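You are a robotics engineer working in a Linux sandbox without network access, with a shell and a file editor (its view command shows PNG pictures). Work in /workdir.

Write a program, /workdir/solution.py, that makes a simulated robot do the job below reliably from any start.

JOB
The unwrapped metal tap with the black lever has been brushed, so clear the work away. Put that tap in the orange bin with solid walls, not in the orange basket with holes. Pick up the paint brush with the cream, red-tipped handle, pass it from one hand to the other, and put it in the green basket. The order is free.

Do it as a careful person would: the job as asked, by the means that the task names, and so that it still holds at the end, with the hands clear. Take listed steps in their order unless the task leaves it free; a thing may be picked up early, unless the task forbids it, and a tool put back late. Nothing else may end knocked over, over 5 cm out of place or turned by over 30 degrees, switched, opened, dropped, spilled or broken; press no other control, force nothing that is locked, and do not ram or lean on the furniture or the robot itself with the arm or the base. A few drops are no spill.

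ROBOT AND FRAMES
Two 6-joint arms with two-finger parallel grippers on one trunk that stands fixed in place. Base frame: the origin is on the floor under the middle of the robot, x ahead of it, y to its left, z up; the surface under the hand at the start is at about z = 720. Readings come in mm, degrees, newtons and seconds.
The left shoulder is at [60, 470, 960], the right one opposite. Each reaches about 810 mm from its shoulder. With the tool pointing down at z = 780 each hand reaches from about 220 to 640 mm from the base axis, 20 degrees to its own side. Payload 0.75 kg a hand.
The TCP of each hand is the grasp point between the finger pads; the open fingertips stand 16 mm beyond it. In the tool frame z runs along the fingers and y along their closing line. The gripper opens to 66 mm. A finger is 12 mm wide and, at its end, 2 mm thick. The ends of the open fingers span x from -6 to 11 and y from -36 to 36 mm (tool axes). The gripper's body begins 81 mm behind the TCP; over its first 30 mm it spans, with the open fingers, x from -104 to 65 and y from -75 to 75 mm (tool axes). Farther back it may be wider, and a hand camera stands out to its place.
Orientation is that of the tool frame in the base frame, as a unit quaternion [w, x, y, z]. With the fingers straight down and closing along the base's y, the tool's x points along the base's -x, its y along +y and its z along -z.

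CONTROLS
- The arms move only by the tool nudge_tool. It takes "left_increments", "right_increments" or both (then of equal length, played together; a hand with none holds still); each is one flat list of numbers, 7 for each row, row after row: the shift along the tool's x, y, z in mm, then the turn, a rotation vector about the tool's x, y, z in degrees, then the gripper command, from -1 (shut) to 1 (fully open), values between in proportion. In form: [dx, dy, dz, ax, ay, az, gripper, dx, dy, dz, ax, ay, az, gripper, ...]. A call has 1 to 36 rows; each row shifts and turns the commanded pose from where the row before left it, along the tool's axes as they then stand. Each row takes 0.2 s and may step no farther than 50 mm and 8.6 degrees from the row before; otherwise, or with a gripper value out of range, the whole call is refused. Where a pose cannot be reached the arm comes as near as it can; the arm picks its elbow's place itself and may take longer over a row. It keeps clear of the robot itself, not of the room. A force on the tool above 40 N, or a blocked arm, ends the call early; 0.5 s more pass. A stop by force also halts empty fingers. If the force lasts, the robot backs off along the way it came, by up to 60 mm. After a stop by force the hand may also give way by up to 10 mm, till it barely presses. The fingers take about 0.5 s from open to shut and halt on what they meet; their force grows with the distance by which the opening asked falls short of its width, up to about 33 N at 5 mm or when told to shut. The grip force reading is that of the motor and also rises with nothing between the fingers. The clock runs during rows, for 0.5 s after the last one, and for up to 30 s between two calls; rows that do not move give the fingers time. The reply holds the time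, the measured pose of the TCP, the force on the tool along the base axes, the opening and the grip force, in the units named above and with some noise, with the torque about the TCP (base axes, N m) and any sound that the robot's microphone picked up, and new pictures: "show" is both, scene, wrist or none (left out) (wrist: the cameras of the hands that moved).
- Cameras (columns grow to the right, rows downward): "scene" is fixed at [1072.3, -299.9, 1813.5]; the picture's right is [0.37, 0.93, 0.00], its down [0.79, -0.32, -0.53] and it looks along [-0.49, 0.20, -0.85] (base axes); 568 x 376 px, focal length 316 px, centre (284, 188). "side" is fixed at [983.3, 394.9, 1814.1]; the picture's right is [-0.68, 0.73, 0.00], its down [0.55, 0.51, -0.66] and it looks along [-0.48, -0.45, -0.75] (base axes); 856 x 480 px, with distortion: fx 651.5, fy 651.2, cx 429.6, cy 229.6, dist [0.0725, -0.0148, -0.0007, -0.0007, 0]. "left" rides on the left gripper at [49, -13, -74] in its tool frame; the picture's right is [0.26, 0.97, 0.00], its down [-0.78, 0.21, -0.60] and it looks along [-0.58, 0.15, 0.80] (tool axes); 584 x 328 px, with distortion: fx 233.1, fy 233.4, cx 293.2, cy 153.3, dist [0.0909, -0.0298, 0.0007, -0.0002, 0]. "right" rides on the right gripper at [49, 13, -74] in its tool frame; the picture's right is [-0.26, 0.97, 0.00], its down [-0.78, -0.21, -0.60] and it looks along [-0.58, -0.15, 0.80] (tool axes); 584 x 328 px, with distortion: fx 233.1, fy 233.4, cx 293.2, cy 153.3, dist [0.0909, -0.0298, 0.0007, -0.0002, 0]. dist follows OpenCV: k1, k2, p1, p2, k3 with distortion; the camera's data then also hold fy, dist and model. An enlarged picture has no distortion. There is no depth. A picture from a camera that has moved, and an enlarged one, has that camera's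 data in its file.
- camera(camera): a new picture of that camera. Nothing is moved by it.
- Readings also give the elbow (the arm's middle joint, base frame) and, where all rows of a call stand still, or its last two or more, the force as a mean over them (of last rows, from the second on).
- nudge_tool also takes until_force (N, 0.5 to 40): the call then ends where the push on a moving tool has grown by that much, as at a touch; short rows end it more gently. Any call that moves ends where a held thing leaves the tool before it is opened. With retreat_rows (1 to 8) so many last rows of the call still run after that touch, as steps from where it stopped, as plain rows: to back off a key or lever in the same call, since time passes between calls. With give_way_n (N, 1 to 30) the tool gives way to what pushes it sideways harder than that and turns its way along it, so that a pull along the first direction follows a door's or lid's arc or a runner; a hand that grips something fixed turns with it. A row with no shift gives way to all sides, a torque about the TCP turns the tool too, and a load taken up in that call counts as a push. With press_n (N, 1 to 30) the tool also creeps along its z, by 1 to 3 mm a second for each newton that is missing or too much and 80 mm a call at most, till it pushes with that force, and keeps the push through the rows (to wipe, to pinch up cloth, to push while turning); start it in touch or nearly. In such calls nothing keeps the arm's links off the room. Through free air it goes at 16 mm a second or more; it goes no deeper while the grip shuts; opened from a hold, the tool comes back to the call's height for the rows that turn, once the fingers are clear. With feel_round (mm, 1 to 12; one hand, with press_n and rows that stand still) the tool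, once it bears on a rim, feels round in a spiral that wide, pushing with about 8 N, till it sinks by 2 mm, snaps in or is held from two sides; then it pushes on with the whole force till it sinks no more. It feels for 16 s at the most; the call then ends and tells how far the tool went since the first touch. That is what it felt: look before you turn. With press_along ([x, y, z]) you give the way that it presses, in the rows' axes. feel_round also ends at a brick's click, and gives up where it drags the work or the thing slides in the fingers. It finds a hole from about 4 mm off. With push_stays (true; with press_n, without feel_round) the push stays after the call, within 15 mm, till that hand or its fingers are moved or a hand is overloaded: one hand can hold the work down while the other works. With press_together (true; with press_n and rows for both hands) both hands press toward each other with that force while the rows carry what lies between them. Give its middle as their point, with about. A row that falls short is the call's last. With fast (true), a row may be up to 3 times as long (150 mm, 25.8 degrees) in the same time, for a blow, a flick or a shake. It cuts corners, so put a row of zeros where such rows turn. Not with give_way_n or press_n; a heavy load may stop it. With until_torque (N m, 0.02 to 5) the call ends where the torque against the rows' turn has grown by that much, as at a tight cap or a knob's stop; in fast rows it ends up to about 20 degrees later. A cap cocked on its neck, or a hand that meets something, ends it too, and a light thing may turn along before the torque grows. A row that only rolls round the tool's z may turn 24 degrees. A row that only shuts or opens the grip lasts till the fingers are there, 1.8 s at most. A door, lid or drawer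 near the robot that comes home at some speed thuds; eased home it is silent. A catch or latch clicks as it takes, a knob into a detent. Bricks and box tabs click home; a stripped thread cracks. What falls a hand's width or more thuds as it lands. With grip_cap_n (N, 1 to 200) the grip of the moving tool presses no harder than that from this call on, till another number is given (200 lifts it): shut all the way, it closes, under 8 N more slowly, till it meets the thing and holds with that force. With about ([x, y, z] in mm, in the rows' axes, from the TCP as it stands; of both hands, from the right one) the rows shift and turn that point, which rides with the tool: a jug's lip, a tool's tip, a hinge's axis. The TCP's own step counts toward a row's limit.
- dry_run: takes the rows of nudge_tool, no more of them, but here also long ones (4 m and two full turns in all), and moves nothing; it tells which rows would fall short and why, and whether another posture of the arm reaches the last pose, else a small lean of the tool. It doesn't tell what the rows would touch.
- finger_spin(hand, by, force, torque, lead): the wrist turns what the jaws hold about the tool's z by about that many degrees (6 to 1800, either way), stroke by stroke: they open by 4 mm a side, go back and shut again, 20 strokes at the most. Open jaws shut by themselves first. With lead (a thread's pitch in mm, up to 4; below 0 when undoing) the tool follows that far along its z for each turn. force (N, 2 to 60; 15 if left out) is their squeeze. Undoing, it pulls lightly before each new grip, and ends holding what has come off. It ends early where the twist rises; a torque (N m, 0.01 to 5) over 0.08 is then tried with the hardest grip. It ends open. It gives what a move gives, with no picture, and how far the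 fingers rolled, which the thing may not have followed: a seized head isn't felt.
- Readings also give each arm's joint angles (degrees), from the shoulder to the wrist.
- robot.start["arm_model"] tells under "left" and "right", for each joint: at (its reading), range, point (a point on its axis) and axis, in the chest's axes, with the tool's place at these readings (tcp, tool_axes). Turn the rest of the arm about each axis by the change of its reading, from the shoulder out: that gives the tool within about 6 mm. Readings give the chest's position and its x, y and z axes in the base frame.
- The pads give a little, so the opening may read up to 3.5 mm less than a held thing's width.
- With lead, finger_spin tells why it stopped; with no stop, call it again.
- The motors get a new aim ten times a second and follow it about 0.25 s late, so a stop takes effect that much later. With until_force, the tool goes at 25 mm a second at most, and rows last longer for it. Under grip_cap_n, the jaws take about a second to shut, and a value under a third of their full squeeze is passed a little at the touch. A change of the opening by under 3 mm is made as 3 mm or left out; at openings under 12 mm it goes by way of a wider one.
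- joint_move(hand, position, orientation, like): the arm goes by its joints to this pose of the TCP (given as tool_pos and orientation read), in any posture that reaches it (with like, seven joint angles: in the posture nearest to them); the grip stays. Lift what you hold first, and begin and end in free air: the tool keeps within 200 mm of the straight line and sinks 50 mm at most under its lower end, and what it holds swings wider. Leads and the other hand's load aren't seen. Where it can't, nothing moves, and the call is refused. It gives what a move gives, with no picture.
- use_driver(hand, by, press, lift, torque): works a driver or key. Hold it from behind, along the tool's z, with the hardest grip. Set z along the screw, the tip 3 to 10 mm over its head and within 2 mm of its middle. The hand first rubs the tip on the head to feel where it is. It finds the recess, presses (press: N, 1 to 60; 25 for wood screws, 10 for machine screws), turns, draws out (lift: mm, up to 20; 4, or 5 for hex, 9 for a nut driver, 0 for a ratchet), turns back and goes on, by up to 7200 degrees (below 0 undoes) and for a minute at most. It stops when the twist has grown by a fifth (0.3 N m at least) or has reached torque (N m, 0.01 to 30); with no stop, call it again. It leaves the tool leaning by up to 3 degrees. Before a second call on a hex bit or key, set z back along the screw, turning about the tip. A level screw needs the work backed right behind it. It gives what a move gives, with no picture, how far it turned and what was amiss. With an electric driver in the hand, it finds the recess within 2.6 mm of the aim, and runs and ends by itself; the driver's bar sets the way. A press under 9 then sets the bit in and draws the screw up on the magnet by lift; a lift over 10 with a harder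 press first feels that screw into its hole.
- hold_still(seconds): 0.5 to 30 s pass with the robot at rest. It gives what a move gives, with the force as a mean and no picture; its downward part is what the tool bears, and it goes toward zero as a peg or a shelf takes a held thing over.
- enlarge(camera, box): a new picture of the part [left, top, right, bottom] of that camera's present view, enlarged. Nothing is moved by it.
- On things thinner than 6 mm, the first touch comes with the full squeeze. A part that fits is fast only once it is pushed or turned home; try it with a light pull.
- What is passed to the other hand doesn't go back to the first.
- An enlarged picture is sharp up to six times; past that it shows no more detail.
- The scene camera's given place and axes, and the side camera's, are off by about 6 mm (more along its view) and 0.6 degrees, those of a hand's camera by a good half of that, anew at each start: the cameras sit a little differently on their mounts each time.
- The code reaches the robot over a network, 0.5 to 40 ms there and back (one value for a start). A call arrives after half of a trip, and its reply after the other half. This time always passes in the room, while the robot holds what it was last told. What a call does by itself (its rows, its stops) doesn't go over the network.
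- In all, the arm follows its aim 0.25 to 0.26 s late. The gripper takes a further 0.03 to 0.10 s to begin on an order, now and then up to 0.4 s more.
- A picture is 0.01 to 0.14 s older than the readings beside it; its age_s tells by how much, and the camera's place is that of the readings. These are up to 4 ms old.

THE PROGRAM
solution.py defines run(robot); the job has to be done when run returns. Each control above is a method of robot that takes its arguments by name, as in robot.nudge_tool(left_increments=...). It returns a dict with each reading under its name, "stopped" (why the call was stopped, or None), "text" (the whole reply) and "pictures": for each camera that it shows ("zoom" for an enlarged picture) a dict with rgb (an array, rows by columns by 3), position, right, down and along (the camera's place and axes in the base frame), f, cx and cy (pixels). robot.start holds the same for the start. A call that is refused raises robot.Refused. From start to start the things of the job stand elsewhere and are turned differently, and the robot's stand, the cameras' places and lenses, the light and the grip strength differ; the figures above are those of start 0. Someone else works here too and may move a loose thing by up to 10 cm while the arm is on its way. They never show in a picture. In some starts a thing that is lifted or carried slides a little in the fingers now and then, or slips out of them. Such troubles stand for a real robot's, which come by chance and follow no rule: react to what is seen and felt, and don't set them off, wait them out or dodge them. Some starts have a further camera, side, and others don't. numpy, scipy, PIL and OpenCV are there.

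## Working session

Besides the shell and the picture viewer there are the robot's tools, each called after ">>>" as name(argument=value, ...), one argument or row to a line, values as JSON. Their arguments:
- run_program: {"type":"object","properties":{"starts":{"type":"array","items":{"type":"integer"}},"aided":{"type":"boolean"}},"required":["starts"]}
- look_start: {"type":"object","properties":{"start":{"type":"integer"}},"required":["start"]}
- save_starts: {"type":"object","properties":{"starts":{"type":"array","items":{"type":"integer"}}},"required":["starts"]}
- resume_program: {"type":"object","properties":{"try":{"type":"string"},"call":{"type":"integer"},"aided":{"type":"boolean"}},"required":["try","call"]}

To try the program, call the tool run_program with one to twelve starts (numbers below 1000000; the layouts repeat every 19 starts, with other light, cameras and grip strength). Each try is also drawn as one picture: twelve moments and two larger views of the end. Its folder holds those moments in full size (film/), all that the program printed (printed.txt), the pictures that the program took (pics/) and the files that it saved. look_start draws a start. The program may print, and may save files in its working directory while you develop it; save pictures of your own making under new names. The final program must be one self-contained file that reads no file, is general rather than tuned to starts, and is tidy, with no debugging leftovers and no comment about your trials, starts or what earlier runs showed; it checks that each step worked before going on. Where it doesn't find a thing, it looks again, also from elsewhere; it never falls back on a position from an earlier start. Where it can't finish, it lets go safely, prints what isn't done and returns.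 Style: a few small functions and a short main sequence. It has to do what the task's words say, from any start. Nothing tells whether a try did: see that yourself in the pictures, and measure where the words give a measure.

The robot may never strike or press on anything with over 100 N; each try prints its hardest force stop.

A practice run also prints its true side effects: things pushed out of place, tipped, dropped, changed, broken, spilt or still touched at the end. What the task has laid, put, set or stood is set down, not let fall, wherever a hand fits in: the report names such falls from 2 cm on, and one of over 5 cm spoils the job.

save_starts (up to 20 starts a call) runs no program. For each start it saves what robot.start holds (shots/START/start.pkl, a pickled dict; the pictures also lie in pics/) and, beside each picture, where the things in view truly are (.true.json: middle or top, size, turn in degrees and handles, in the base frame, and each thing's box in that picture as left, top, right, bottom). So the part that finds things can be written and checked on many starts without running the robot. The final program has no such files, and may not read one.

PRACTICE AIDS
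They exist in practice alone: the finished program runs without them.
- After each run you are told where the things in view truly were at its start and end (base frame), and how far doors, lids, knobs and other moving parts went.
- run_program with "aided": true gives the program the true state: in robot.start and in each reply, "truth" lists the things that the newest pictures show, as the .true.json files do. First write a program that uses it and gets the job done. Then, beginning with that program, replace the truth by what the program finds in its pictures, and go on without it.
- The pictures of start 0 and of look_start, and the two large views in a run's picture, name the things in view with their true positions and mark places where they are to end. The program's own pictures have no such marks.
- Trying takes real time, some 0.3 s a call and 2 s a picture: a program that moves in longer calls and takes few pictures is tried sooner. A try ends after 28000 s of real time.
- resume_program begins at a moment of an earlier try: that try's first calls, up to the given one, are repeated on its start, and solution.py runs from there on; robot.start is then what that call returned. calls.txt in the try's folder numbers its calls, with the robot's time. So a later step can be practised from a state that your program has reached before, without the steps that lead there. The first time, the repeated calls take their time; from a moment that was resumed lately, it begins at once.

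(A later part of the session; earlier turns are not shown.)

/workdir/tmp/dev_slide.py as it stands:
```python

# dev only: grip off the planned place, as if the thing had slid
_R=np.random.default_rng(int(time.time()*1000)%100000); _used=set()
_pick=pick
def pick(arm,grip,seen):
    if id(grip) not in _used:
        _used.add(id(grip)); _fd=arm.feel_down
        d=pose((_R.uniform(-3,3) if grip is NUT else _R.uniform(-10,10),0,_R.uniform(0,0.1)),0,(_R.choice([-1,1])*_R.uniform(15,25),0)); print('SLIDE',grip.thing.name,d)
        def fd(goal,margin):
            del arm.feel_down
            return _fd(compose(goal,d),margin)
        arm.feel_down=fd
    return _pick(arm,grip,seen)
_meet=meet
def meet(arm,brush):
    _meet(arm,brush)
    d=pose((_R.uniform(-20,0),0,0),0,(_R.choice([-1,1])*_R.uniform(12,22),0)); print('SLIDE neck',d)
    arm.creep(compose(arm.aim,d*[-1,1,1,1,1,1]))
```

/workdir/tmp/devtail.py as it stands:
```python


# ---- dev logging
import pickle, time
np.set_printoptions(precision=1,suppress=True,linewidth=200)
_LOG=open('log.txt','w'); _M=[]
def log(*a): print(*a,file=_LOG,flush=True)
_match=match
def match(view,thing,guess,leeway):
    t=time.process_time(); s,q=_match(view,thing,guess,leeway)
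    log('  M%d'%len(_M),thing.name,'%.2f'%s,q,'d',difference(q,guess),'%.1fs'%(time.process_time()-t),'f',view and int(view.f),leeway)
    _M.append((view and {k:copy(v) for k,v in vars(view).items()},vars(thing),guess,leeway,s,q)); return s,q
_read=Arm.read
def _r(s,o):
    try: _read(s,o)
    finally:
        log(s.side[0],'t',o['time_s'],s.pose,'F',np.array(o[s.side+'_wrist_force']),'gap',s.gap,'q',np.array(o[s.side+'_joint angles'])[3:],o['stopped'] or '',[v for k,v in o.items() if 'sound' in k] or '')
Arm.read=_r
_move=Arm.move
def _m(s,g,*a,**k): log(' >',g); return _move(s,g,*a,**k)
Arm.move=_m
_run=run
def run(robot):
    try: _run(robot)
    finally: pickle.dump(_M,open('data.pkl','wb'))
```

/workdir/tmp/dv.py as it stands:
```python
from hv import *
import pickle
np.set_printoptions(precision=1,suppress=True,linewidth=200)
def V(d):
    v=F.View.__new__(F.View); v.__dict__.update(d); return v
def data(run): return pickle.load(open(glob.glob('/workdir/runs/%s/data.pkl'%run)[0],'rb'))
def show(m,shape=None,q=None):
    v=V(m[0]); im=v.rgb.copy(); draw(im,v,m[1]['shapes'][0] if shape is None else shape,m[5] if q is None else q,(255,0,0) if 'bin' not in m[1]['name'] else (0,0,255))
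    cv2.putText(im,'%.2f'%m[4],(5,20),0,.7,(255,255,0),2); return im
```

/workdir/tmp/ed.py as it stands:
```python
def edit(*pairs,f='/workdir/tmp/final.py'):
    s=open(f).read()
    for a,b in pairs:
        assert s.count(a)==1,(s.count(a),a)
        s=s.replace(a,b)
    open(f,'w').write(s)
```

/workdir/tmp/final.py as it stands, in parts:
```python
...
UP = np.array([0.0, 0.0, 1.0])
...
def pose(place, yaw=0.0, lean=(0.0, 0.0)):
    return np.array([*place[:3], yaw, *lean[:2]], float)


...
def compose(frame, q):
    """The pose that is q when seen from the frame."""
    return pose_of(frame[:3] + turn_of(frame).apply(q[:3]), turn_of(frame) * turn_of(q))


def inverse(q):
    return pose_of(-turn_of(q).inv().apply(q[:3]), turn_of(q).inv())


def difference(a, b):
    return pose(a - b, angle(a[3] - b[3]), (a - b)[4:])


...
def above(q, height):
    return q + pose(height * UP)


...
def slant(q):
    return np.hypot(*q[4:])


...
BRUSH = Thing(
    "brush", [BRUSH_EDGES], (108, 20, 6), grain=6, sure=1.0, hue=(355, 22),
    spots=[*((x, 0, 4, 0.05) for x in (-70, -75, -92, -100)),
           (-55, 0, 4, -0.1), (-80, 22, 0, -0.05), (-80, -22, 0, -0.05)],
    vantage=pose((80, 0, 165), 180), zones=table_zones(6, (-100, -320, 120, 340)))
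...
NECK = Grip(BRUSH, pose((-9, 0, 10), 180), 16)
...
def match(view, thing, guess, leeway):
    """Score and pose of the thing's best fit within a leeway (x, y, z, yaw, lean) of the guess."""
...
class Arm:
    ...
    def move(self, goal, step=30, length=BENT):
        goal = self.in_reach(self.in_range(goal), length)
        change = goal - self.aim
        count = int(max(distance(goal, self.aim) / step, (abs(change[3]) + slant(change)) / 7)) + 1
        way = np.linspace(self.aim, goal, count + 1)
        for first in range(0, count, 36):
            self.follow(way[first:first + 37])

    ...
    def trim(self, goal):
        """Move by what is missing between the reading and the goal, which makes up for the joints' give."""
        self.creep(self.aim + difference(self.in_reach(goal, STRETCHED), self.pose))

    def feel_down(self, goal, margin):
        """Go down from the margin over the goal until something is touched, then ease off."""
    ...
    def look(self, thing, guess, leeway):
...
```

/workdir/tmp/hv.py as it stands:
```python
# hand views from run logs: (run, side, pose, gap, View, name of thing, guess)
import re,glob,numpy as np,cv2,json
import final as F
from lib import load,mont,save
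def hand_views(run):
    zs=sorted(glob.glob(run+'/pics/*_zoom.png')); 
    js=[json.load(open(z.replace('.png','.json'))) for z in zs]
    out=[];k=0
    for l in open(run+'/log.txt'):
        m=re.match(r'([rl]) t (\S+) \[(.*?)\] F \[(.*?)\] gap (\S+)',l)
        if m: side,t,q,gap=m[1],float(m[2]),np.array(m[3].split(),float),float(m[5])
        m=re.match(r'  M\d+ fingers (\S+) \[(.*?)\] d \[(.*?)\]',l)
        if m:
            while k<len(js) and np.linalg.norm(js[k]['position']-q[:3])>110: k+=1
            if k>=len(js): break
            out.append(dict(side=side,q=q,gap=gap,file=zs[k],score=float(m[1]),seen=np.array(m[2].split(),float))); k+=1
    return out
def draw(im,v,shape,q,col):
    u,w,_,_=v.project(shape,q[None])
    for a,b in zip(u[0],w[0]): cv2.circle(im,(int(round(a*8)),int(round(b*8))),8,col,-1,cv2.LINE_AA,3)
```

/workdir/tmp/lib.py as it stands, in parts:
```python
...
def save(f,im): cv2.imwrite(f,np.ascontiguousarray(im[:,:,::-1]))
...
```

>>> run_program(
  starts=[92,93,94,95,96,97],
)

```text
start 92: the program ran to its end; ended at 218 s after 156 calls; force stops 0; side effects: none; picture: runs/016_start92/film.png
truly, at the start (base frame, mm): black-lever tap middle [449.0, -315.0, 733.0], turned 56.0 degrees; parts bin middle [773.0, -335.0, 887.0], turned -93.0 degrees; paint brush middle [362.0, -39.0, 726.0], turned 54.0 degrees; plastic basket middle [389.0, 388.0, 769.0], turned -171.0 degrees; black-lever tap handle middle [423.0, -277.0, 729.0], turned to 0.0 degrees (shut 0.0, open 90.0)
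truly, at the end (base frame, mm): black-lever tap middle [737.0, -326.0, 853.0], turned -3.0 degrees; parts bin middle [774.0, -335.0, 887.0], turned -93.0 degrees; paint brush middle [379.0, 381.0, 729.0], turned 94.0 degrees; plastic basket middle [390.0, 388.0, 769.0], turned -171.0 degrees; ball valve middle [388.0, -460.0, 738.0], turned -90.0 degrees; ball valve handle middle [418.0, -460.0, 730.0], turned to 0.0 degrees (shut 0.0, open 90.0); hinge leaf middle [679.0, -314.0, 838.0], turned to -0.0 degrees (shut 0.0, open 175.0); small bag of hinges middle [696.0, -326.0, 833.0]; tap flange middle [696.0, -366.0, 825.0], turned -88.0 degrees; butt hinge middle [700.0, -315.0, 840.0], turned -92.0 degrees
truly, parts that move: black-lever tap handle turns from 0 (shut) to 90 (open) degrees: 0 at the start, 0 to 0 on the way, 0 at the end; ball valve handle turns from 0 (shut) to 90 (open) degrees: 0 at the start, 0 to 0 on the way, 0 at the end; hinge leaf turns from 0 (shut) to 175 (open) degrees: -0 at the start, -0 to -0 on the way, -0 at the end; long-lever tap handle turns from 0 (shut) to 90 (open) degrees: 0 at the start, 0 to 0.2 on the way, 0.2 at the end; hinge leaf turns from 0 (shut) to 175 (open) degrees: -0 at the start, -0 to -0 on the way, -0 at the end; hinge leaf turns from 0 (shut) to 175 (open) degrees: -0 at the start, -0 to -0 on the way, -0 at the end; valve box lid turns from 0 (shut) to 170 (open) degrees: -0 at the start, -0 to -0 on the way, -0 at the end
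SLIDE tap [-0.4  0.   0.1  0.  18.3  0. ]
SLIDE brush [ -6.5   0.    0.1   0.  -21.9   0. ]
Trouble: the right fingers shut to 0 mm, not on the brush
SLIDE neck [-18.2   0.    0.    0.   19.6   0. ]

start 93: the program ran to its end; ended at 305 s after 217 calls; force stops 0; side effects: none; picture: runs/016_start93/film.png
truly, at the start (base frame, mm): black-lever tap middle [322.0, -290.0, 734.0], turned 131.0 degrees; parts bin middle [773.0, -285.0, 887.0], turned -93.0 degrees; paint brush middle [370.0, -88.0, 726.0], turned -54.0 degrees; plastic basket middle [394.0, 334.0, 769.0], turned -3.0 degrees; black-lever tap handle middle [278.0, -305.0, 729.0], turned to -0.0 degrees (shut 0.0, open 90.0)
truly, at the end (base frame, mm): black-lever tap middle [743.0, -279.0, 850.0], turned 13.0 degrees; parts bin middle [773.0, -285.0, 887.0], turned -93.0 degrees; paint brush middle [388.0, 334.0, 729.0], turned 89.0 degrees; plastic basket middle [393.0, 334.0, 769.0], turned -3.0 degrees; ball valve middle [388.0, -410.0, 738.0], turned -90.0 degrees; ball valve handle middle [418.0, -410.0, 730.0], turned to 0.0 degrees (shut 0.0, open 90.0); hinge leaf middle [678.0, -263.0, 840.0], turned to -0.0 degrees (shut 0.0, open 175.0); sleeved blue-sticker tap middle [699.0, -460.0, 837.0], turned 91.0 degrees; tap flange middle [698.0, -315.0, 825.0], turned -88.0 degrees; small bag of hinges middle [695.0, -276.0, 834.0]; butt hinge middle [699.0, -264.0, 839.0], turned -93.0 degrees
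truly, parts that move: black-lever tap handle turns from 0 (shut) to 90 (open) degrees: -0 at the start, -0 to 0.9 on the way, 0.9 at the end; ball valve handle turns from 0 (shut) to 90 (open) degrees: 0 at the start, 0 to 0 on the way, 0 at the end; hinge leaf turns from 0 (shut) to 175 (open) degrees: -0 at the start, -0 to -0 on the way, -0 at the end; long-lever tap handle turns from 0 (shut) to 90 (open) degrees: 0 at the start, 0 to 0.5 on the way, 0.5 at the end; valve box lid turns from 0 (shut) to 170 (open) degrees: -0 at the start, -0 to -0 on the way, -0 at the end
SLIDE tap [ -0.2   0.    0.    0.  -23.6   0. ]
SLIDE brush [  1.4   0.    0.1   0.  -22.1   0. ]
Trouble: the right camera does not show the brush
Trouble: the right camera does not show the brush
Trouble: the right camera does not show the brush
SLIDE neck [ -3.8   0.    0.    0.  -13.4   0. ]
Trouble: the left fingers shut to 33 mm, not on the brush
SLIDE neck [-6.1  0.   0.   0.  21.6  0. ]

start 94: the program ran to its end; ended at 193 s after 134 calls; force stops 0; side effects: none; picture: runs/016_start94/film.png
truly, at the start (base frame, mm): black-lever tap middle [414.0, -274.0, 733.0], turned -128.0 degrees; parts bin middle [773.0, -334.0, 887.0], turned -93.0 degrees; paint brush middle [368.0, -126.0, 726.0], turned -175.0 degrees; plastic basket middle [388.0, 332.0, 769.0], turned -171.0 degrees
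truly, at the end (base frame, mm): black-lever tap middle [740.0, -327.0, 853.0], turned -2.0 degrees; parts bin middle [774.0, -334.0, 887.0], turned -93.0 degrees; paint brush middle [399.0, 286.0, 729.0], turned 97.0 degrees; plastic basket middle [393.0, 289.0, 769.0], turned -173.0 degrees; ball valve middle [388.0, -460.0, 738.0], turned -90.0 degrees; ball valve handle middle [418.0, -460.0, 730.0], turned to 0.0 degrees (shut 0.0, open 90.0); hinge leaf middle [680.0, -313.0, 839.0], turned to -0.0 degrees (shut 0.0, open 175.0); tap flange middle [696.0, -365.0, 825.0], turned -88.0 degrees; small bag of hinges middle [697.0, -326.0, 833.0]; butt hinge middle [701.0, -315.0, 840.0], turned -94.0 degrees
truly, parts that move: ball valve handle turns from 0 (shut) to 90 (open) degrees: 0 at the start, 0 to 0 on the way, 0 at the end; black-lever tap handle turns from 0 (shut) to 90 (open) degrees: 0 at the start, 0 to 0 on the way, 0 at the end; hinge leaf turns from 0 (shut) to 175 (open) degrees: -0 at the start, -0 to -0 on the way, -0 at the end; long-lever tap handle turns from 0 (shut) to 90 (open) degrees: 0 at the start, 0 to 0.1 on the way, 0.1 at the end; hinge leaf turns from 0 (shut) to 175 (open) degrees: -0 at the start, -0 to -0 on the way, -0 at the end; hinge leaf turns from 0 (shut) to 175 (open) degrees: -0 at the start, -0 to -0 on the way, -0 at the end; valve box lid turns from 0 (shut) to 170 (open) degrees: -0 at the start, -0 to -0 on the way, -0 at the end
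SLIDE tap [-2.4  0.   0.   0.  17.7  0. ]
SLIDE brush [-6.6  0.   0.   0.  23.   0. ]
SLIDE neck [ -7.6   0.    0.    0.  -14.6   0. ]
Trouble: the green basket has been moved

start 95: the program ran to its end; ended at 282 s after 205 calls; force stops 0; side effects: none; picture: runs/016_start95/film.png
truly, at the start (base frame, mm): black-lever tap middle [446.0, -266.0, 733.0], turned 125.0 degrees; parts bin middle [773.0, -334.0, 887.0], turned -93.0 degrees; paint brush middle [377.0, -82.0, 726.0], turned -171.0 degrees; plastic basket middle [348.0, 247.0, 769.0], turned 179.0 degrees
truly, at the end (base frame, mm): black-lever tap middle [732.0, -329.0, 853.0], turned 4.0 degrees; parts bin middle [772.0, -335.0, 887.0], turned -93.0 degrees; paint brush middle [346.0, 248.0, 729.0], turned 91.0 degrees; plastic basket middle [348.0, 247.0, 769.0], turned 179.0 degrees; ball valve middle [388.0, -460.0, 738.0], turned -90.0 degrees; ball valve handle middle [418.0, -460.0, 730.0], turned to 0.0 degrees (shut 0.0, open 90.0); hinge leaf middle [675.0, -314.0, 838.0], turned to 0.0 degrees (shut 0.0, open 175.0); butt hinge middle [696.0, -315.0, 840.0], turned -92.0 degrees; small bag of hinges middle [696.0, -325.0, 833.0]; tap flange middle [698.0, -364.0, 825.0], turned -87.0 degrees
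truly, parts that move: ball valve handle turns from 0 (shut) to 90 (open) degrees: 0 at the start, 0 to 0 on the way, 0 at the end; black-lever tap handle turns from 0 (shut) to 90 (open) degrees: 0 at the start, 0 to 0 on the way, 0 at the end; hinge leaf turns from 0 (shut) to 175 (open) degrees: -0 at the start, -0 to -0 on the way, 0 at the end; long-lever tap handle turns from 0 (shut) to 90 (open) degrees: 0 at the start, 0 to 0.2 on the way, 0.2 at the end; hinge leaf turns from 0 (shut) to 175 (open) degrees: 0 at the start, 0 to 0 on the way, 0 at the end; hinge leaf turns from 0 (shut) to 175 (open) degrees: 18.5 at the start, 18.5 to 18.5 on the way, 18.5 at the end; valve box lid turns from 0 (shut) to 170 (open) degrees: -0 at the start, -0 to -0 on the way, -0 at the end
SLIDE tap [  1.5   0.    0.    0.  -21.4   0. ]
SLIDE brush [  2.1   0.    0.1   0.  -16.7   0. ]
Trouble: the right camera does not show the brush
Trouble: the right camera does not show the brush
Trouble: the right camera does not show the brush
SLIDE neck [-14.8   0.    0.    0.   19.1   0. ]

start 96: the program ran to its end; ended at 260 s after 176 calls; force stops 0; side effects: none; picture: runs/016_start96/film.png
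truly, at the start (base frame, mm): black-lever tap middle [433.0, -318.0, 733.0], turned -179.0 degrees; parts bin middle [773.0, -335.0, 887.0], turned -93.0 degrees; paint brush middle [423.0, -153.0, 726.0], turned 169.0 degrees; plastic basket middle [365.0, 330.0, 769.0], turned 2.0 degrees; black-lever tap handle middle [416.0, -362.0, 729.0], turned to 0.0 degrees (shut 0.0, open 90.0); ball valve middle [388.0, -460.0, 738.0], turned -90.0 degrees
truly, at the end (base frame, mm): black-lever tap middle [748.0, -328.0, 851.0], turned -4.0 degrees; parts bin middle [773.0, -335.0, 887.0], turned -93.0 degrees; paint brush middle [364.0, 326.0, 729.0], turned 90.0 degrees; plastic basket middle [365.0, 330.0, 769.0], turned 2.0 degrees; ball valve middle [388.0, -460.0, 738.0], turned -90.0 degrees; ball valve handle middle [418.0, -460.0, 730.0], turned to 0.0 degrees (shut 0.0, open 90.0); hinge leaf middle [679.0, -313.0, 841.0], turned to -0.0 degrees (shut 0.0, open 175.0); tap flange middle [696.0, -366.0, 826.0], turned -88.0 degrees; small bag of hinges middle [697.0, -326.0, 833.0]; butt hinge middle [700.0, -314.0, 840.0], turned -94.0 degrees
truly, parts that move: black-lever tap handle turns from 0 (shut) to 90 (open) degrees: 0 at the start, 0 to 0 on the way, 0 at the end; ball valve handle turns from 0 (shut) to 90 (open) degrees: 0 at the start, 0 to 0 on the way, 0 at the end; hinge leaf turns from 0 (shut) to 175 (open) degrees: -0 at the start, -0 to -0 on the way, -0 at the end; long-lever tap handle turns from 0 (shut) to 90 (open) degrees: 0 at the start, 0 to 0.5 on the way, 0.5 at the end; hinge leaf turns from 0 (shut) to 175 (open) degrees: -0 at the start, -0 to -0 on the way, -0 at the end; hinge leaf turns from 0 (shut) to 175 (open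) degrees: -0 at the start, -0 to -0 on the way, -0 at the end; valve box lid turns from 0 (shut) to 170 (open) degrees: -0 at the start, -0 to -0 on the way, -0 at the end
SLIDE tap [ -0.9   0.    0.    0.  -19.6   0. ]
SLIDE brush [  3.6   0.    0.    0.  -24.1   0. ]
Trouble: the right camera does not show the brush
Trouble: the right camera does not show the brush
Trouble: the right camera does not show the brush
SLIDE neck [-15.5   0.    0.    0.  -12.3   0. ]

start 97: the program ran to its end; ended at 197 s after 137 calls; force stops 0; side effects: spare basket was pushed out of place; picture: runs/016_start97/film.png
truly, at the start (base frame, mm): black-lever tap middle [369.0, -329.0, 733.0], turned 128.0 degrees; parts bin middle [773.0, -334.0, 887.0], turned -93.0 degrees; paint brush middle [418.0, -178.0, 726.0], turned -171.0 degrees; plastic basket middle [376.0, 228.0, 769.0], turned -169.0 degrees; black-lever tap handle middle [324.0, -342.0, 729.0], turned to 0.0 degrees (shut 0.0, open 90.0); ball valve middle [388.0, -460.0, 738.0], turned -90.0 degrees
truly, at the end (base frame, mm): black-lever tap middle [738.0, -332.0, 852.0], turned 1.0 degrees; parts bin middle [774.0, -334.0, 887.0], turned -93.0 degrees; paint brush middle [381.0, 110.0, 729.0], turned 101.0 degrees; plastic basket middle [391.0, 104.0, 769.0], turned -168.0 degrees; ball valve middle [388.0, -460.0, 738.0], turned -90.0 degrees; ball valve handle middle [418.0, -460.0, 730.0], turned to 0.0 degrees (shut 0.0, open 90.0); hinge leaf middle [680.0, -313.0, 839.0], turned to -0.0 degrees (shut 0.0, open 175.0); tap flange middle [696.0, -365.0, 826.0], turned -87.0 degrees; small bag of hinges middle [697.0, -325.0, 833.0]; butt hinge middle [701.0, -315.0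, 840.0], turned -94.0 degrees; butt hinge middle [702.0, -315.0, 836.0], turned -94.0 degrees; butt hinge middle [705.0, -314.0, 831.0], turned -94.0 degrees
truly, parts that move: black-lever tap handle turns from 0 (shut) to 90 (open) degrees: 0 at the start, 0 to 0 on the way, 0 at the end; ball valve handle turns from 0 (shut) to 90 (open) degrees: 0 at the start, 0 to 0 on the way, 0 at the end; hinge leaf turns from 0 (shut) to 175 (open) degrees: -0 at the start, -0 to -0 on the way, -0 at the end; long-lever tap handle turns from 0 (shut) to 90 (open) degrees: 0 at the start, 0 to 0.1 on the way, 0.1 at the end; hinge leaf turns from 0 (shut) to 175 (open) degrees: -0 at the start, -0 to -0 on the way, -0 at the end; hinge leaf turns from 0 (shut) to 175 (open) degrees: -0 at the start, -0 to -0 on the way, -0 at the end; valve box lid turns from 0 (shut) to 170 (open) degrees: -0 at the start, -0 to -0 on the way, -0 at the end
SLIDE tap [  1.9   0.    0.1   0.  -15.2   0. ]
SLIDE brush [ 3.1  0.   0.   0.  17.9  0. ]
SLIDE neck [-5.3  0.   0.   0.  21.4  0. ]
Trouble: the green basket has been moved
```

```bash
cd /workdir/runs; for s in 93 95 96; do grep "(30, 10, 15" 016_start$s/log.txt | cut -c1-130; done; echo; grep -A16 -m1 "(30, 10, 15" 016_start97/log.txt | cut -c1-150; echo; grep "basket" 016_start97/log.txt | cut -c1-130; ls 016_start97/film
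```

```text
  M19 brush 0.79 [  52.8   -0.9    0.8 -179.4   21.    -0.6] d [ 5.  -1.3 11.1  0.5 21.3 -0.7] 1.5s f 243 (30, 10, 15, 12, 28)
  M20 brush 0.78 [  52.8   -0.9    0.8 -179.4   21.    -0.4] d [ 4.1 -1.4 10.5  0.6 21.  -0.4] 1.5s f 243 (30, 10, 15, 12, 28)
  M21 brush 0.79 [  52.8   -0.9    0.7 -179.5   21.    -0.6] d [ 4.7 -1.2  9.5  0.5 21.  -0.7] 1.3s f 243 (30, 10, 15, 12, 28)
  M26 brush 1.35 [  51.4   -1.1  -11.3 -179.9    2.8    4.1] d [ 3.8 -1.6 -1.2 -0.   2.9  3.9] 1.3s f 243 (30, 10, 15, 12, 28)
  M30 brush 1.35 [  51.4   -1.1  -11.4 -179.9    2.8    3.8] d [ 2.5 -1.4 -2.2  0.   2.9  3.6] 1.5s f 243 (30, 10, 15, 12, 28)
  M18 brush 0.91 [ 52.3  -2.8  -4.2 179.7  17.5   3.9] d [ 4.8 -3.2  6.2 -0.3 18.   3.8] 1.5s f 243 (30, 10, 15, 12, 28)
  M19 brush 0.90 [ 52.3  -2.8  -4.3 179.7  17.5   3.9] d [ 4.8 -3.2  6.2 -0.3 18.   3.7] 1.5s f 243 (30, 10, 15, 12, 28)
  M20 brush 0.90 [ 44.6  -2.2  -0.1 178.6  16.1   2.2] d [-2.9 -2.6 10.4 -1.4 16.6  2.1] 1.3s f 243 (30, 10, 15, 12, 28)
  M21 brush 0.90 [ 44.7  -2.2  -0.2 178.7  16.2   2.2] d [-3.7 -2.7  9.5 -1.3 16.3  2.1] 1.5s f 243 (30, 10, 15, 12, 28)
  M22 brush 0.91 [ 44.6  -2.2  -0.1 178.7  16.2   2.2] d [-3.7 -2.7  9.5 -1.4 16.3  2. ] 1.5s f 243 (30, 10, 15, 12, 28)
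  M23 brush 0.91 [ 44.6  -2.2  -0.1 178.7  16.2   2.2] d [-3.7 -2.7  9.5 -1.3 16.3  2. ] 1.4s f 243 (30, 10, 15, 12, 28)
  M24 brush 0.91 [ 44.5  -2.1   0.1 178.7  16.1   2.1] d [-3.5 -2.7  9.8 -1.3 16.2  2. ] 1.3s f 243 (30, 10, 15, 12, 28)
  M25 brush 0.91 [ 44.6  -2.1  -0.  178.8  16.2   2.3] d [-3.4 -2.8  9.7 -1.2 16.3  2.2] 0.9s f 243 (30, 10, 15, 12, 28)
  M26 brush 0.91 [ 44.5  -1.    0.  178.9  16.   -1.7] d [-3.5 -1.7  9.7 -1.2 16.1 -1.9] 1.2s f 243 (30, 10, 15, 12, 28)
  M31 brush 1.36 [ 52.8  -2.  -14.9 179.5   0.1   1.7] d [ 4.  -2.  -5.  -0.7 -0.   1.7] 1.2s f 243 (30, 10, 15, 12, 28)
  M17 brush 0.73 [ 48.4  -2.9   2.4 177.3  26.9  -4.4] d [ 0.5 -3.1 12.6 -2.8 27.2 -4.5] 1.5s f 243 (30, 10, 15, 12, 28)
  M18 brush 0.73 [ 48.6  -2.7   1.9 178.4  25.5   0.2] d [-0.3 -3.2 11.2 -1.6 25.5  0.2] 1.5s f 243 (30, 10, 15, 12, 28)
  M19 brush 0.73 [ 48.6  -2.7   1.8 178.3  25.4  -0.6] d [ 0.  -3.2 11.2 -1.7 25.3 -0.6] 0.9s f 243 (30, 10, 15, 12, 28)
  M23 brush 1.17 [ 40.9  -0.9 -11.9 179.9   2.3   4.8] d [-8.  -1.1 -1.5 -0.2  2.6  4.7] 1.4s f 243 (30, 10, 15, 12, 28)

  M19 brush 1.03 [  27.9    0.6  -26.9 -179.   -18.6   -2. ] d [-19.8   0.2 -16.8   0.8 -18.4  -2. ] 1.4s f 243 (30, 10, 15, 12, 28)
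 > [ 400.  130. 1010.  -90.    0.    0.]
l t 122.2 [ 397.9  134.7 1004.6  -89.4   -0.6    0.6] F [-16.5  14.8  -7.9] gap 66.0 q [ 66.2   0.   90.1 -44.7]  
 > [ 399.3   32.   885.   -91.8   -2.8 -109.8]
l t 125.9 [ 398.2   35.1  877.   -90.8   -2.5 -108.3] F [-9.7  8.2  9.6] gap 66.0 q [  96.6  128.3   91.5 -156.9]  
l t 126.9 [ 398.6   35.3  877.5  -90.6   -2.1 -108.7] F [-8.7  7.5 10.1] gap 66.0 q [  96.4  128.6   91.9 -156.9]  
  M20 brush 1.25 [ 25.3  12.2 -99.7 177.1  -0.5   8.8] d [ 6.3 12.2 10.6 -2.1 -1.6  9.1] 1.3s f 256 (60, 70, 45, 20, 24)
 > [ 410.8   -9.2  934.   -95.2   -3.4 -110.9]
l t 129.6 [ 407.7   -5.6  899.9  -91.9   -2.2 -108.5] F [-2.7  4.8 -9. ] gap 66.0 q [  89.7  131.5   85.5 -153.8]  
l t 130.6 [ 407.9   -5.8  900.   -91.8   -2.  -108.4] F [-3.4  4.4 -8.8] gap 66.0 q [  89.6  131.5   85.5 -153.7]  
  M21 brush 1.49 [ 17.9   2.6 -54.9 177.7  -0.1   7. ] d [ 0.7  0.  -1.3 -0.7 -1.5  7.3] 1.3s f 296 (20, 20, 15, 10, 15)
 > [ 412.   -46.9  974.8  -98.1   -4.1 -112.3]
l t 133.2 [ 410.7  -43.   936.8  -94.1   -1.8 -109.7] F [-2.1  3.4 -9. ] gap 66.0 q [  83.6  134.3   79.9 -152.1]  
l t 134.2 [ 410.7  -43.5  937.1  -94.1   -1.8 -109.7] F [ -2.9   4.3 -10.4] gap 66.0 q [  83.5  134.3   79.7 -152.1]  
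  M22 brush 1.45 [  -4.4   -3.2   -8.5 -179.2   -1.1    2.9] d [ 1.1 -1.7 -1.2  0.8 -1.2  3.4] 1.1s f 248 (20, 20, 15, 10, 15)
 > [ 411.6  -44.9  979.7 -102.7  -11.9 -133.1]
l t 136.7 [ 412.2  -44.8  967.8 -100.5   -9.6 -131.5] F [-13.2  14.5   9.4] gap 66.0 q [  68.9  145.6   95.4 -152.7]  

  M11 green basket 1.18 [403.7 202.  829.3 -80.3   1.2   0.7] d [  3.7 -88.   10.3   9.7   1.2   0.7] 2.6s f 924 (130, 160, 20, 90
  M12 green basket 1.09 [ 131.3    0.5 -223.4    0.4    2.3    0.8] d [-23.2 -25.9  -0.2   0.7   1.8   0. ] 2.0s f 248 (132, 132, 
  M13 green basket 1.22 [ 158.6   26.6 -214.4   -0.1    2.5    0.5] d [ 8.1  0.5  4.5 -0.3  1.6 -0.8] 1.7s f 248 (132, 132, 25, 25
  M14 green basket 1.29 [402.5 204.5 827.5 -80.5   1.    0.8] d [ 25.6 -21.3   1.2  -0.7   1.    0.8] 1.8s f 1491 (45, 45, 5, 8, 2
  M23 green basket 0.54 [393.2 201.1 826.9 -80.    0.6   1.2] d [-9.4 -3.4 -0.6  0.5 -0.4  0.4] 2.2s f 1131 (8, 8, 3, 2, 1)
  M24 green basket 1.22 [413.8  89.6 826.7 -78.9   1.1  -0.1] d [  11.2 -114.9   -0.8    1.6    0.1   -0.9] 2.2s f 1131 (110, 110,
  M25 green basket 1.20 [414.3  88.6 827.3 -79.    1.   -0.2] d [ 0.5 -1.   0.6 -0.1 -0.1 -0.1] 2.1s f 1025 (8, 8, 3, 2, 1)
  M28 green basket 1.19 [414.5  88.4 827.1 -79.1   0.9   0.1] d [ 0.8 -1.2  0.4 -0.2 -0.2  0.2] 1.8s f 1025 (8, 8, 3, 2, 1)
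00_0s.png
01_21s.png
02_32s.png
03_51s.png
04_62s.png
05_84s.png
06_97s.png
07_117s.png
08_133s.png
09_157s.png
10_177s.png
11_197s.png
```

View /workdir/runs/016_start97/film.png

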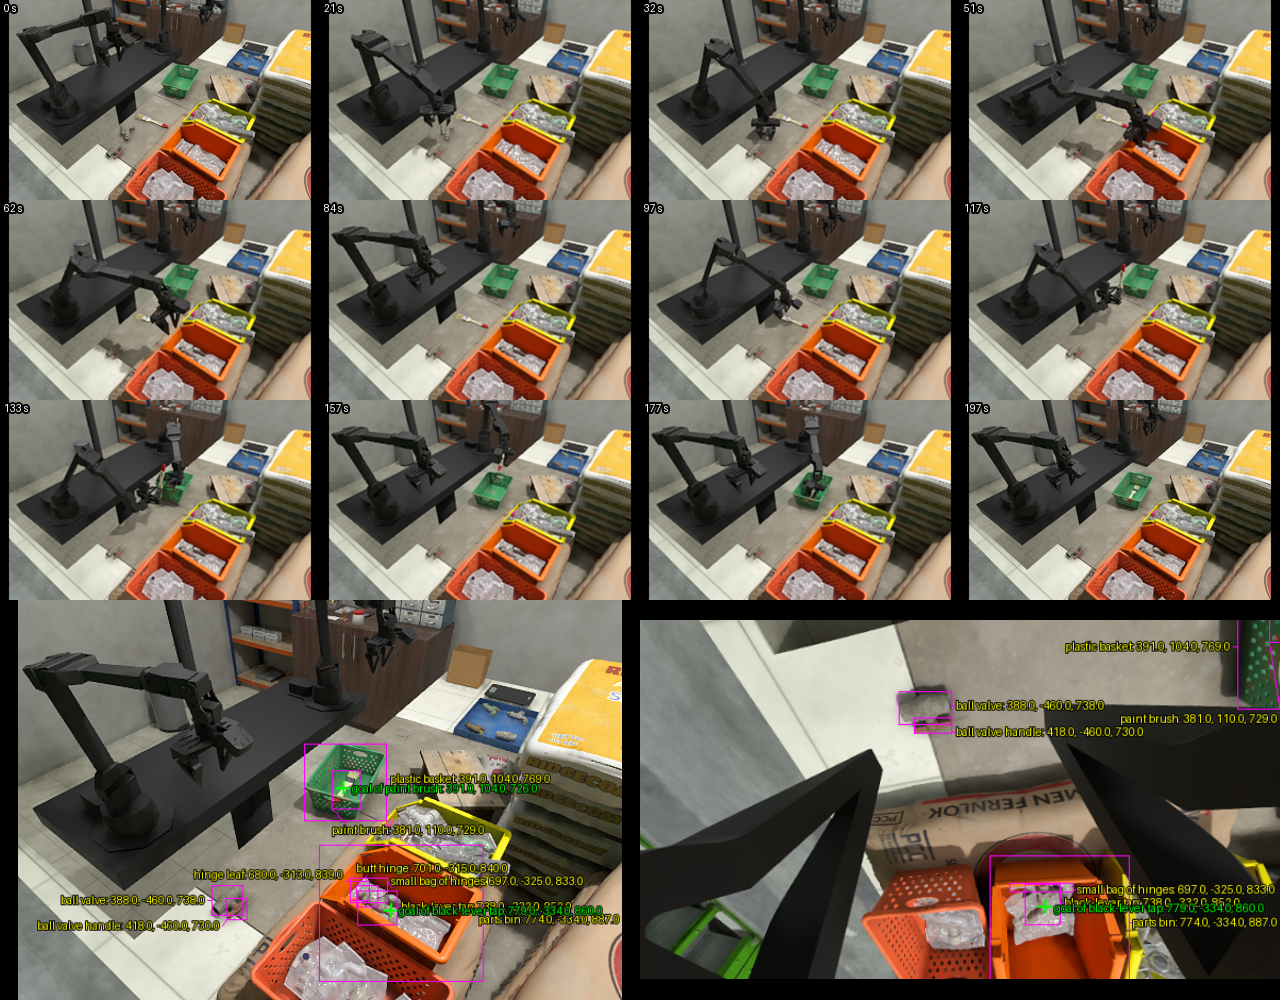

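```bash
cd /workdir/tmp; cat > v35.py <<'EOF'
from dv import *
import os
from PIL import Image
ims=[]
for d in sorted(glob.glob('/workdir/runs/016_*'))+sorted(glob.glob('/workdir/runs/013_*'))[:6]:
    D=data(os.path.basename(d))
    for lw in ((30,10,15,12,28),(35,8,20,8,28)):
        m=[m for m in D if tuple(m[3])==lw][0]
        s,q=F.match(V(m[0]),F.HANDLE,m[2],m[3])
        print(os.path.basename(d),lw[0],'%.2f'%m[4],m[5],'handle %.2f'%s,F.difference(q,m[5]))
        if '016' in d: ims.append(cv2.resize(show(m),(300,220)))
Image.fromarray(np.vstack([np.hstack(ims[0::2]),np.hstack(ims[1::2])])).save('v35.png')
EOF
python3 v35.py
```

```text
016_start92 30 1.29 [ 55.2  -5.1 -14.  176.    0.6   1.2] handle 1.39 [-4.1  0.4  2.5  0.3 -0.2  3.3]
016_start92 35 1.24 [-26.5   0.8   6.2 177.7 -14.3   6.5] handle 1.24 [ 0.  0. -0. -0.  0. -0.]
016_start93 30 0.79 [  52.8   -0.9    0.8 -179.4   21.    -0.6] handle 0.79 [  2.4  -0.7  -4.6  -1.9 -14.1  -1.5]
016_start93 35 1.32 [ -13.9    0.3   -0.2 -179.8  -19.3    3.5] handle 1.32 [ 0.  0. -0. -0.  0.  0.]
016_start94 30 1.06 [  39.2    0.9  -28.1 -179.2  -27.1   -1.5] handle 1.34 [ 0.1  0.  -0.1 -0.1 -0.   0.4]
016_start94 35 1.22 [ -19.     0.8   -5.9 -180.    14.2    4.8] handle 1.22 [ 0.  -0.   0.   0.  -0.   0.1]
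016_start95 30 0.91 [ 52.3  -2.8  -4.2 179.7  17.5   3.9] handle 0.97 [ 3.3 -0.5 -2.3  0.2  1.3 -0.8]
016_start95 35 1.27 [-20.4   0.1   0.7 179.8 -15.2   4.9] handle 1.27 [ 0.  0. -0.  0.  0.  0.]
016_start96 30 0.73 [ 48.4  -2.9   2.4 177.3  26.9  -4.4] handle 0.82 [  2.2  -0.6  -5.5  -0.9 -18.5   2.5]
016_start96 35 1.40 [  0.3   0.7  -4.6 179.6   9.5  -3. ] handle 1.40 [ 0.  -0.   0.  -0.   0.  -0.1]
016_start97 30 1.03 [  27.9    0.6  -26.9 -179.   -18.6   -2. ] handle 1.28 [-1.3  0.4  1.6 -0.5 -0.4  1.6]
016_start97 35 1.18 [ -31.6   -1.1    8.4 -179.   -14.4    7. ] handle 1.18 [ 0. -0.  0.  0. -0. -0.]
013_start1003 30 1.29 [ 53.7  -6.4 -12.7 174.4   2.7   1.3] handle 1.42 [-3.6  0.4  2.2  0.2 -0.4  1.7]
013_start1003 35 1.49 [  -6.     0.3   -6.5 -179.9    5.     2.3] handle 1.49 [ 0.   0.  -0.   0.   0.   0.1]
013_start123457 30 1.20 [ 49.9  -5.8  -9.9 174.8   3.9   5.2] handle 1.37 [-1.1 -0.3  1.5  0.5 -1.  -1.9]
013_start123457 35 1.41 [  -7.1    0.3   -7.9 -179.7    1.1    5.3] handle 1.41 [-0. -0.  0.  0. -0. -0.]
013_start15002 30 1.34 [ 48.9  -1.5 -10.7 179.8   1.4   3.6] handle 1.47 [-3.4  0.2  1.7  0.2 -0.2  0.9]
013_start15002 35 1.53 [  -7.6    0.5   -8.5 -179.9    4.2    1.1] handle 1.53 [ 0. -0. -0.  0.  0. -0.]
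013_start250001 30 1.33 [  49.3   -0.7  -11.1 -179.3    2.     3.8] handle 1.45 [-3.3  0.1  1.9  0.2 -0.3  0.9]
013_start250001 35 1.45 [  -8.8    0.7   -5.6 -179.9    2.1    0.3] handle 1.45 [-0. -0.  0.  0. -0.  0.]
013_start2517 30 1.21 [ 45.6  -1.5 -11.5 179.5   3.6   3.3] handle 1.44 [ 1.2 -0.4  0.1  0.2 -0.4 -3.5]
013_start2517 35 1.46 [ -5.6   1.1  -8.4 178.5   1.4   5.3] handle 1.46 [ 0.   0.  -0.  -0.   0.   0.1]
013_start33333 30 1.27 [  48.4   -1.1  -21.2 -179.9   -4.8    2.5] handle 1.39 [-0.2 -0.   0.2  0.2 -0.   0.8]
013_start33333 35 1.40 [ -7.4   0.5  -9.3 180.    7.9   0.3] handle 1.40 [ 0.   0.  -0.   0.   0.   0.1]
```

View /workdir/tmp/v35.png

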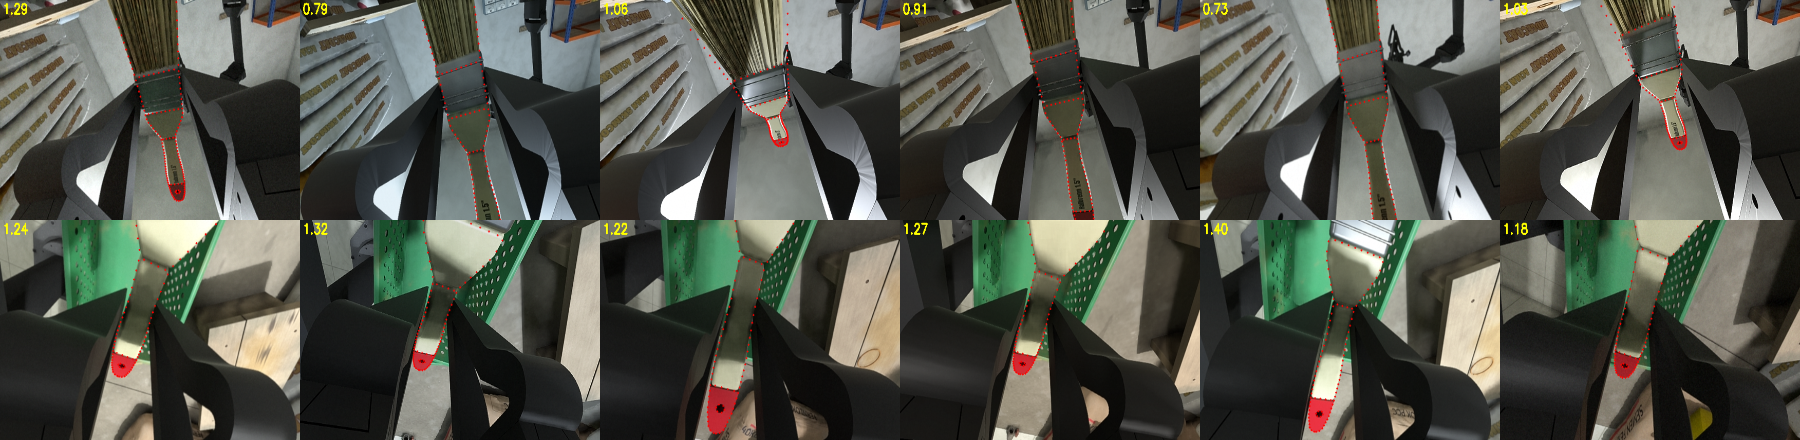

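```bash
cd /workdir/tmp; cat > e24.py <<'EOF'
from ed import edit
edit(
('''    return np.hypot(*q[4:])
''','''    return np.hypot(*q[4:])


def leaning_at_most(q, most):
    return pose(q, q[3], q[4:] * most / max(slant(q), most))
'''),
('HANDLE = replace(','HELD_BRUSH = replace(BRUSH, sure=0.65)\nHANDLE = replace('),
('TABLE + 190), 90, (0, 90)))\n    brush = giver.look(BRUSH,','TABLE + 200), 90, (0, 90)))\n    brush = giver.look(HELD_BRUSH,'),
('taker.move(compose(brush, NECK.hand + pose((20, 0, 95))))','taker.move(above(facing_neck(brush, 95), -20))'),
('''def meet(arm, brush):''','''def facing_neck(brush, standoff):
    """The taker's pose before the neck: never from below, where the basket is."""
    return compose(leaning_at_most(compose(brush, NECK.hand), 86), pose(standoff * UP))


def meet(arm, brush):'''),
('arm.trim(compose(brush, above(NECK.hand, standoff)))','arm.trim(facing_neck(brush, standoff))'),
('miss = abs(compose(inverse(brush), arm.pose) - above(NECK.hand, -4))[:3]','miss = abs(compose(inverse(facing_neck(brush, -4)), arm.pose)[:3])'),
('''    arm.feel_down(compose(compose(target.pose, spot), compose(inverse(brush), arm.pose)), 21)
''','''    goal = compose(compose(target.pose, spot), compose(inverse(brush), arm.pose))
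    arm.feel_down(leaning_at_most(goal, 17), 21)
'''),
)
EOF
python3 e24.py; sed -i 's/_R.uniform(12,22),0)); print(.SLIDE neck/_R.uniform(0,8),0)); print('"'"'SLIDE neck/' dev_slide.py; sed -i 's/(_R.choice(\[-1,1\])\*_R.uniform(15,25),0)/(_R.choice([-1,1,1] if grip is FERRULE else [-1,1])*_R.uniform(17,25),0)/' dev_slide.py; cat final.py devtail.py dev_slide.py > ../solution.py
```

```text
(no output)
```

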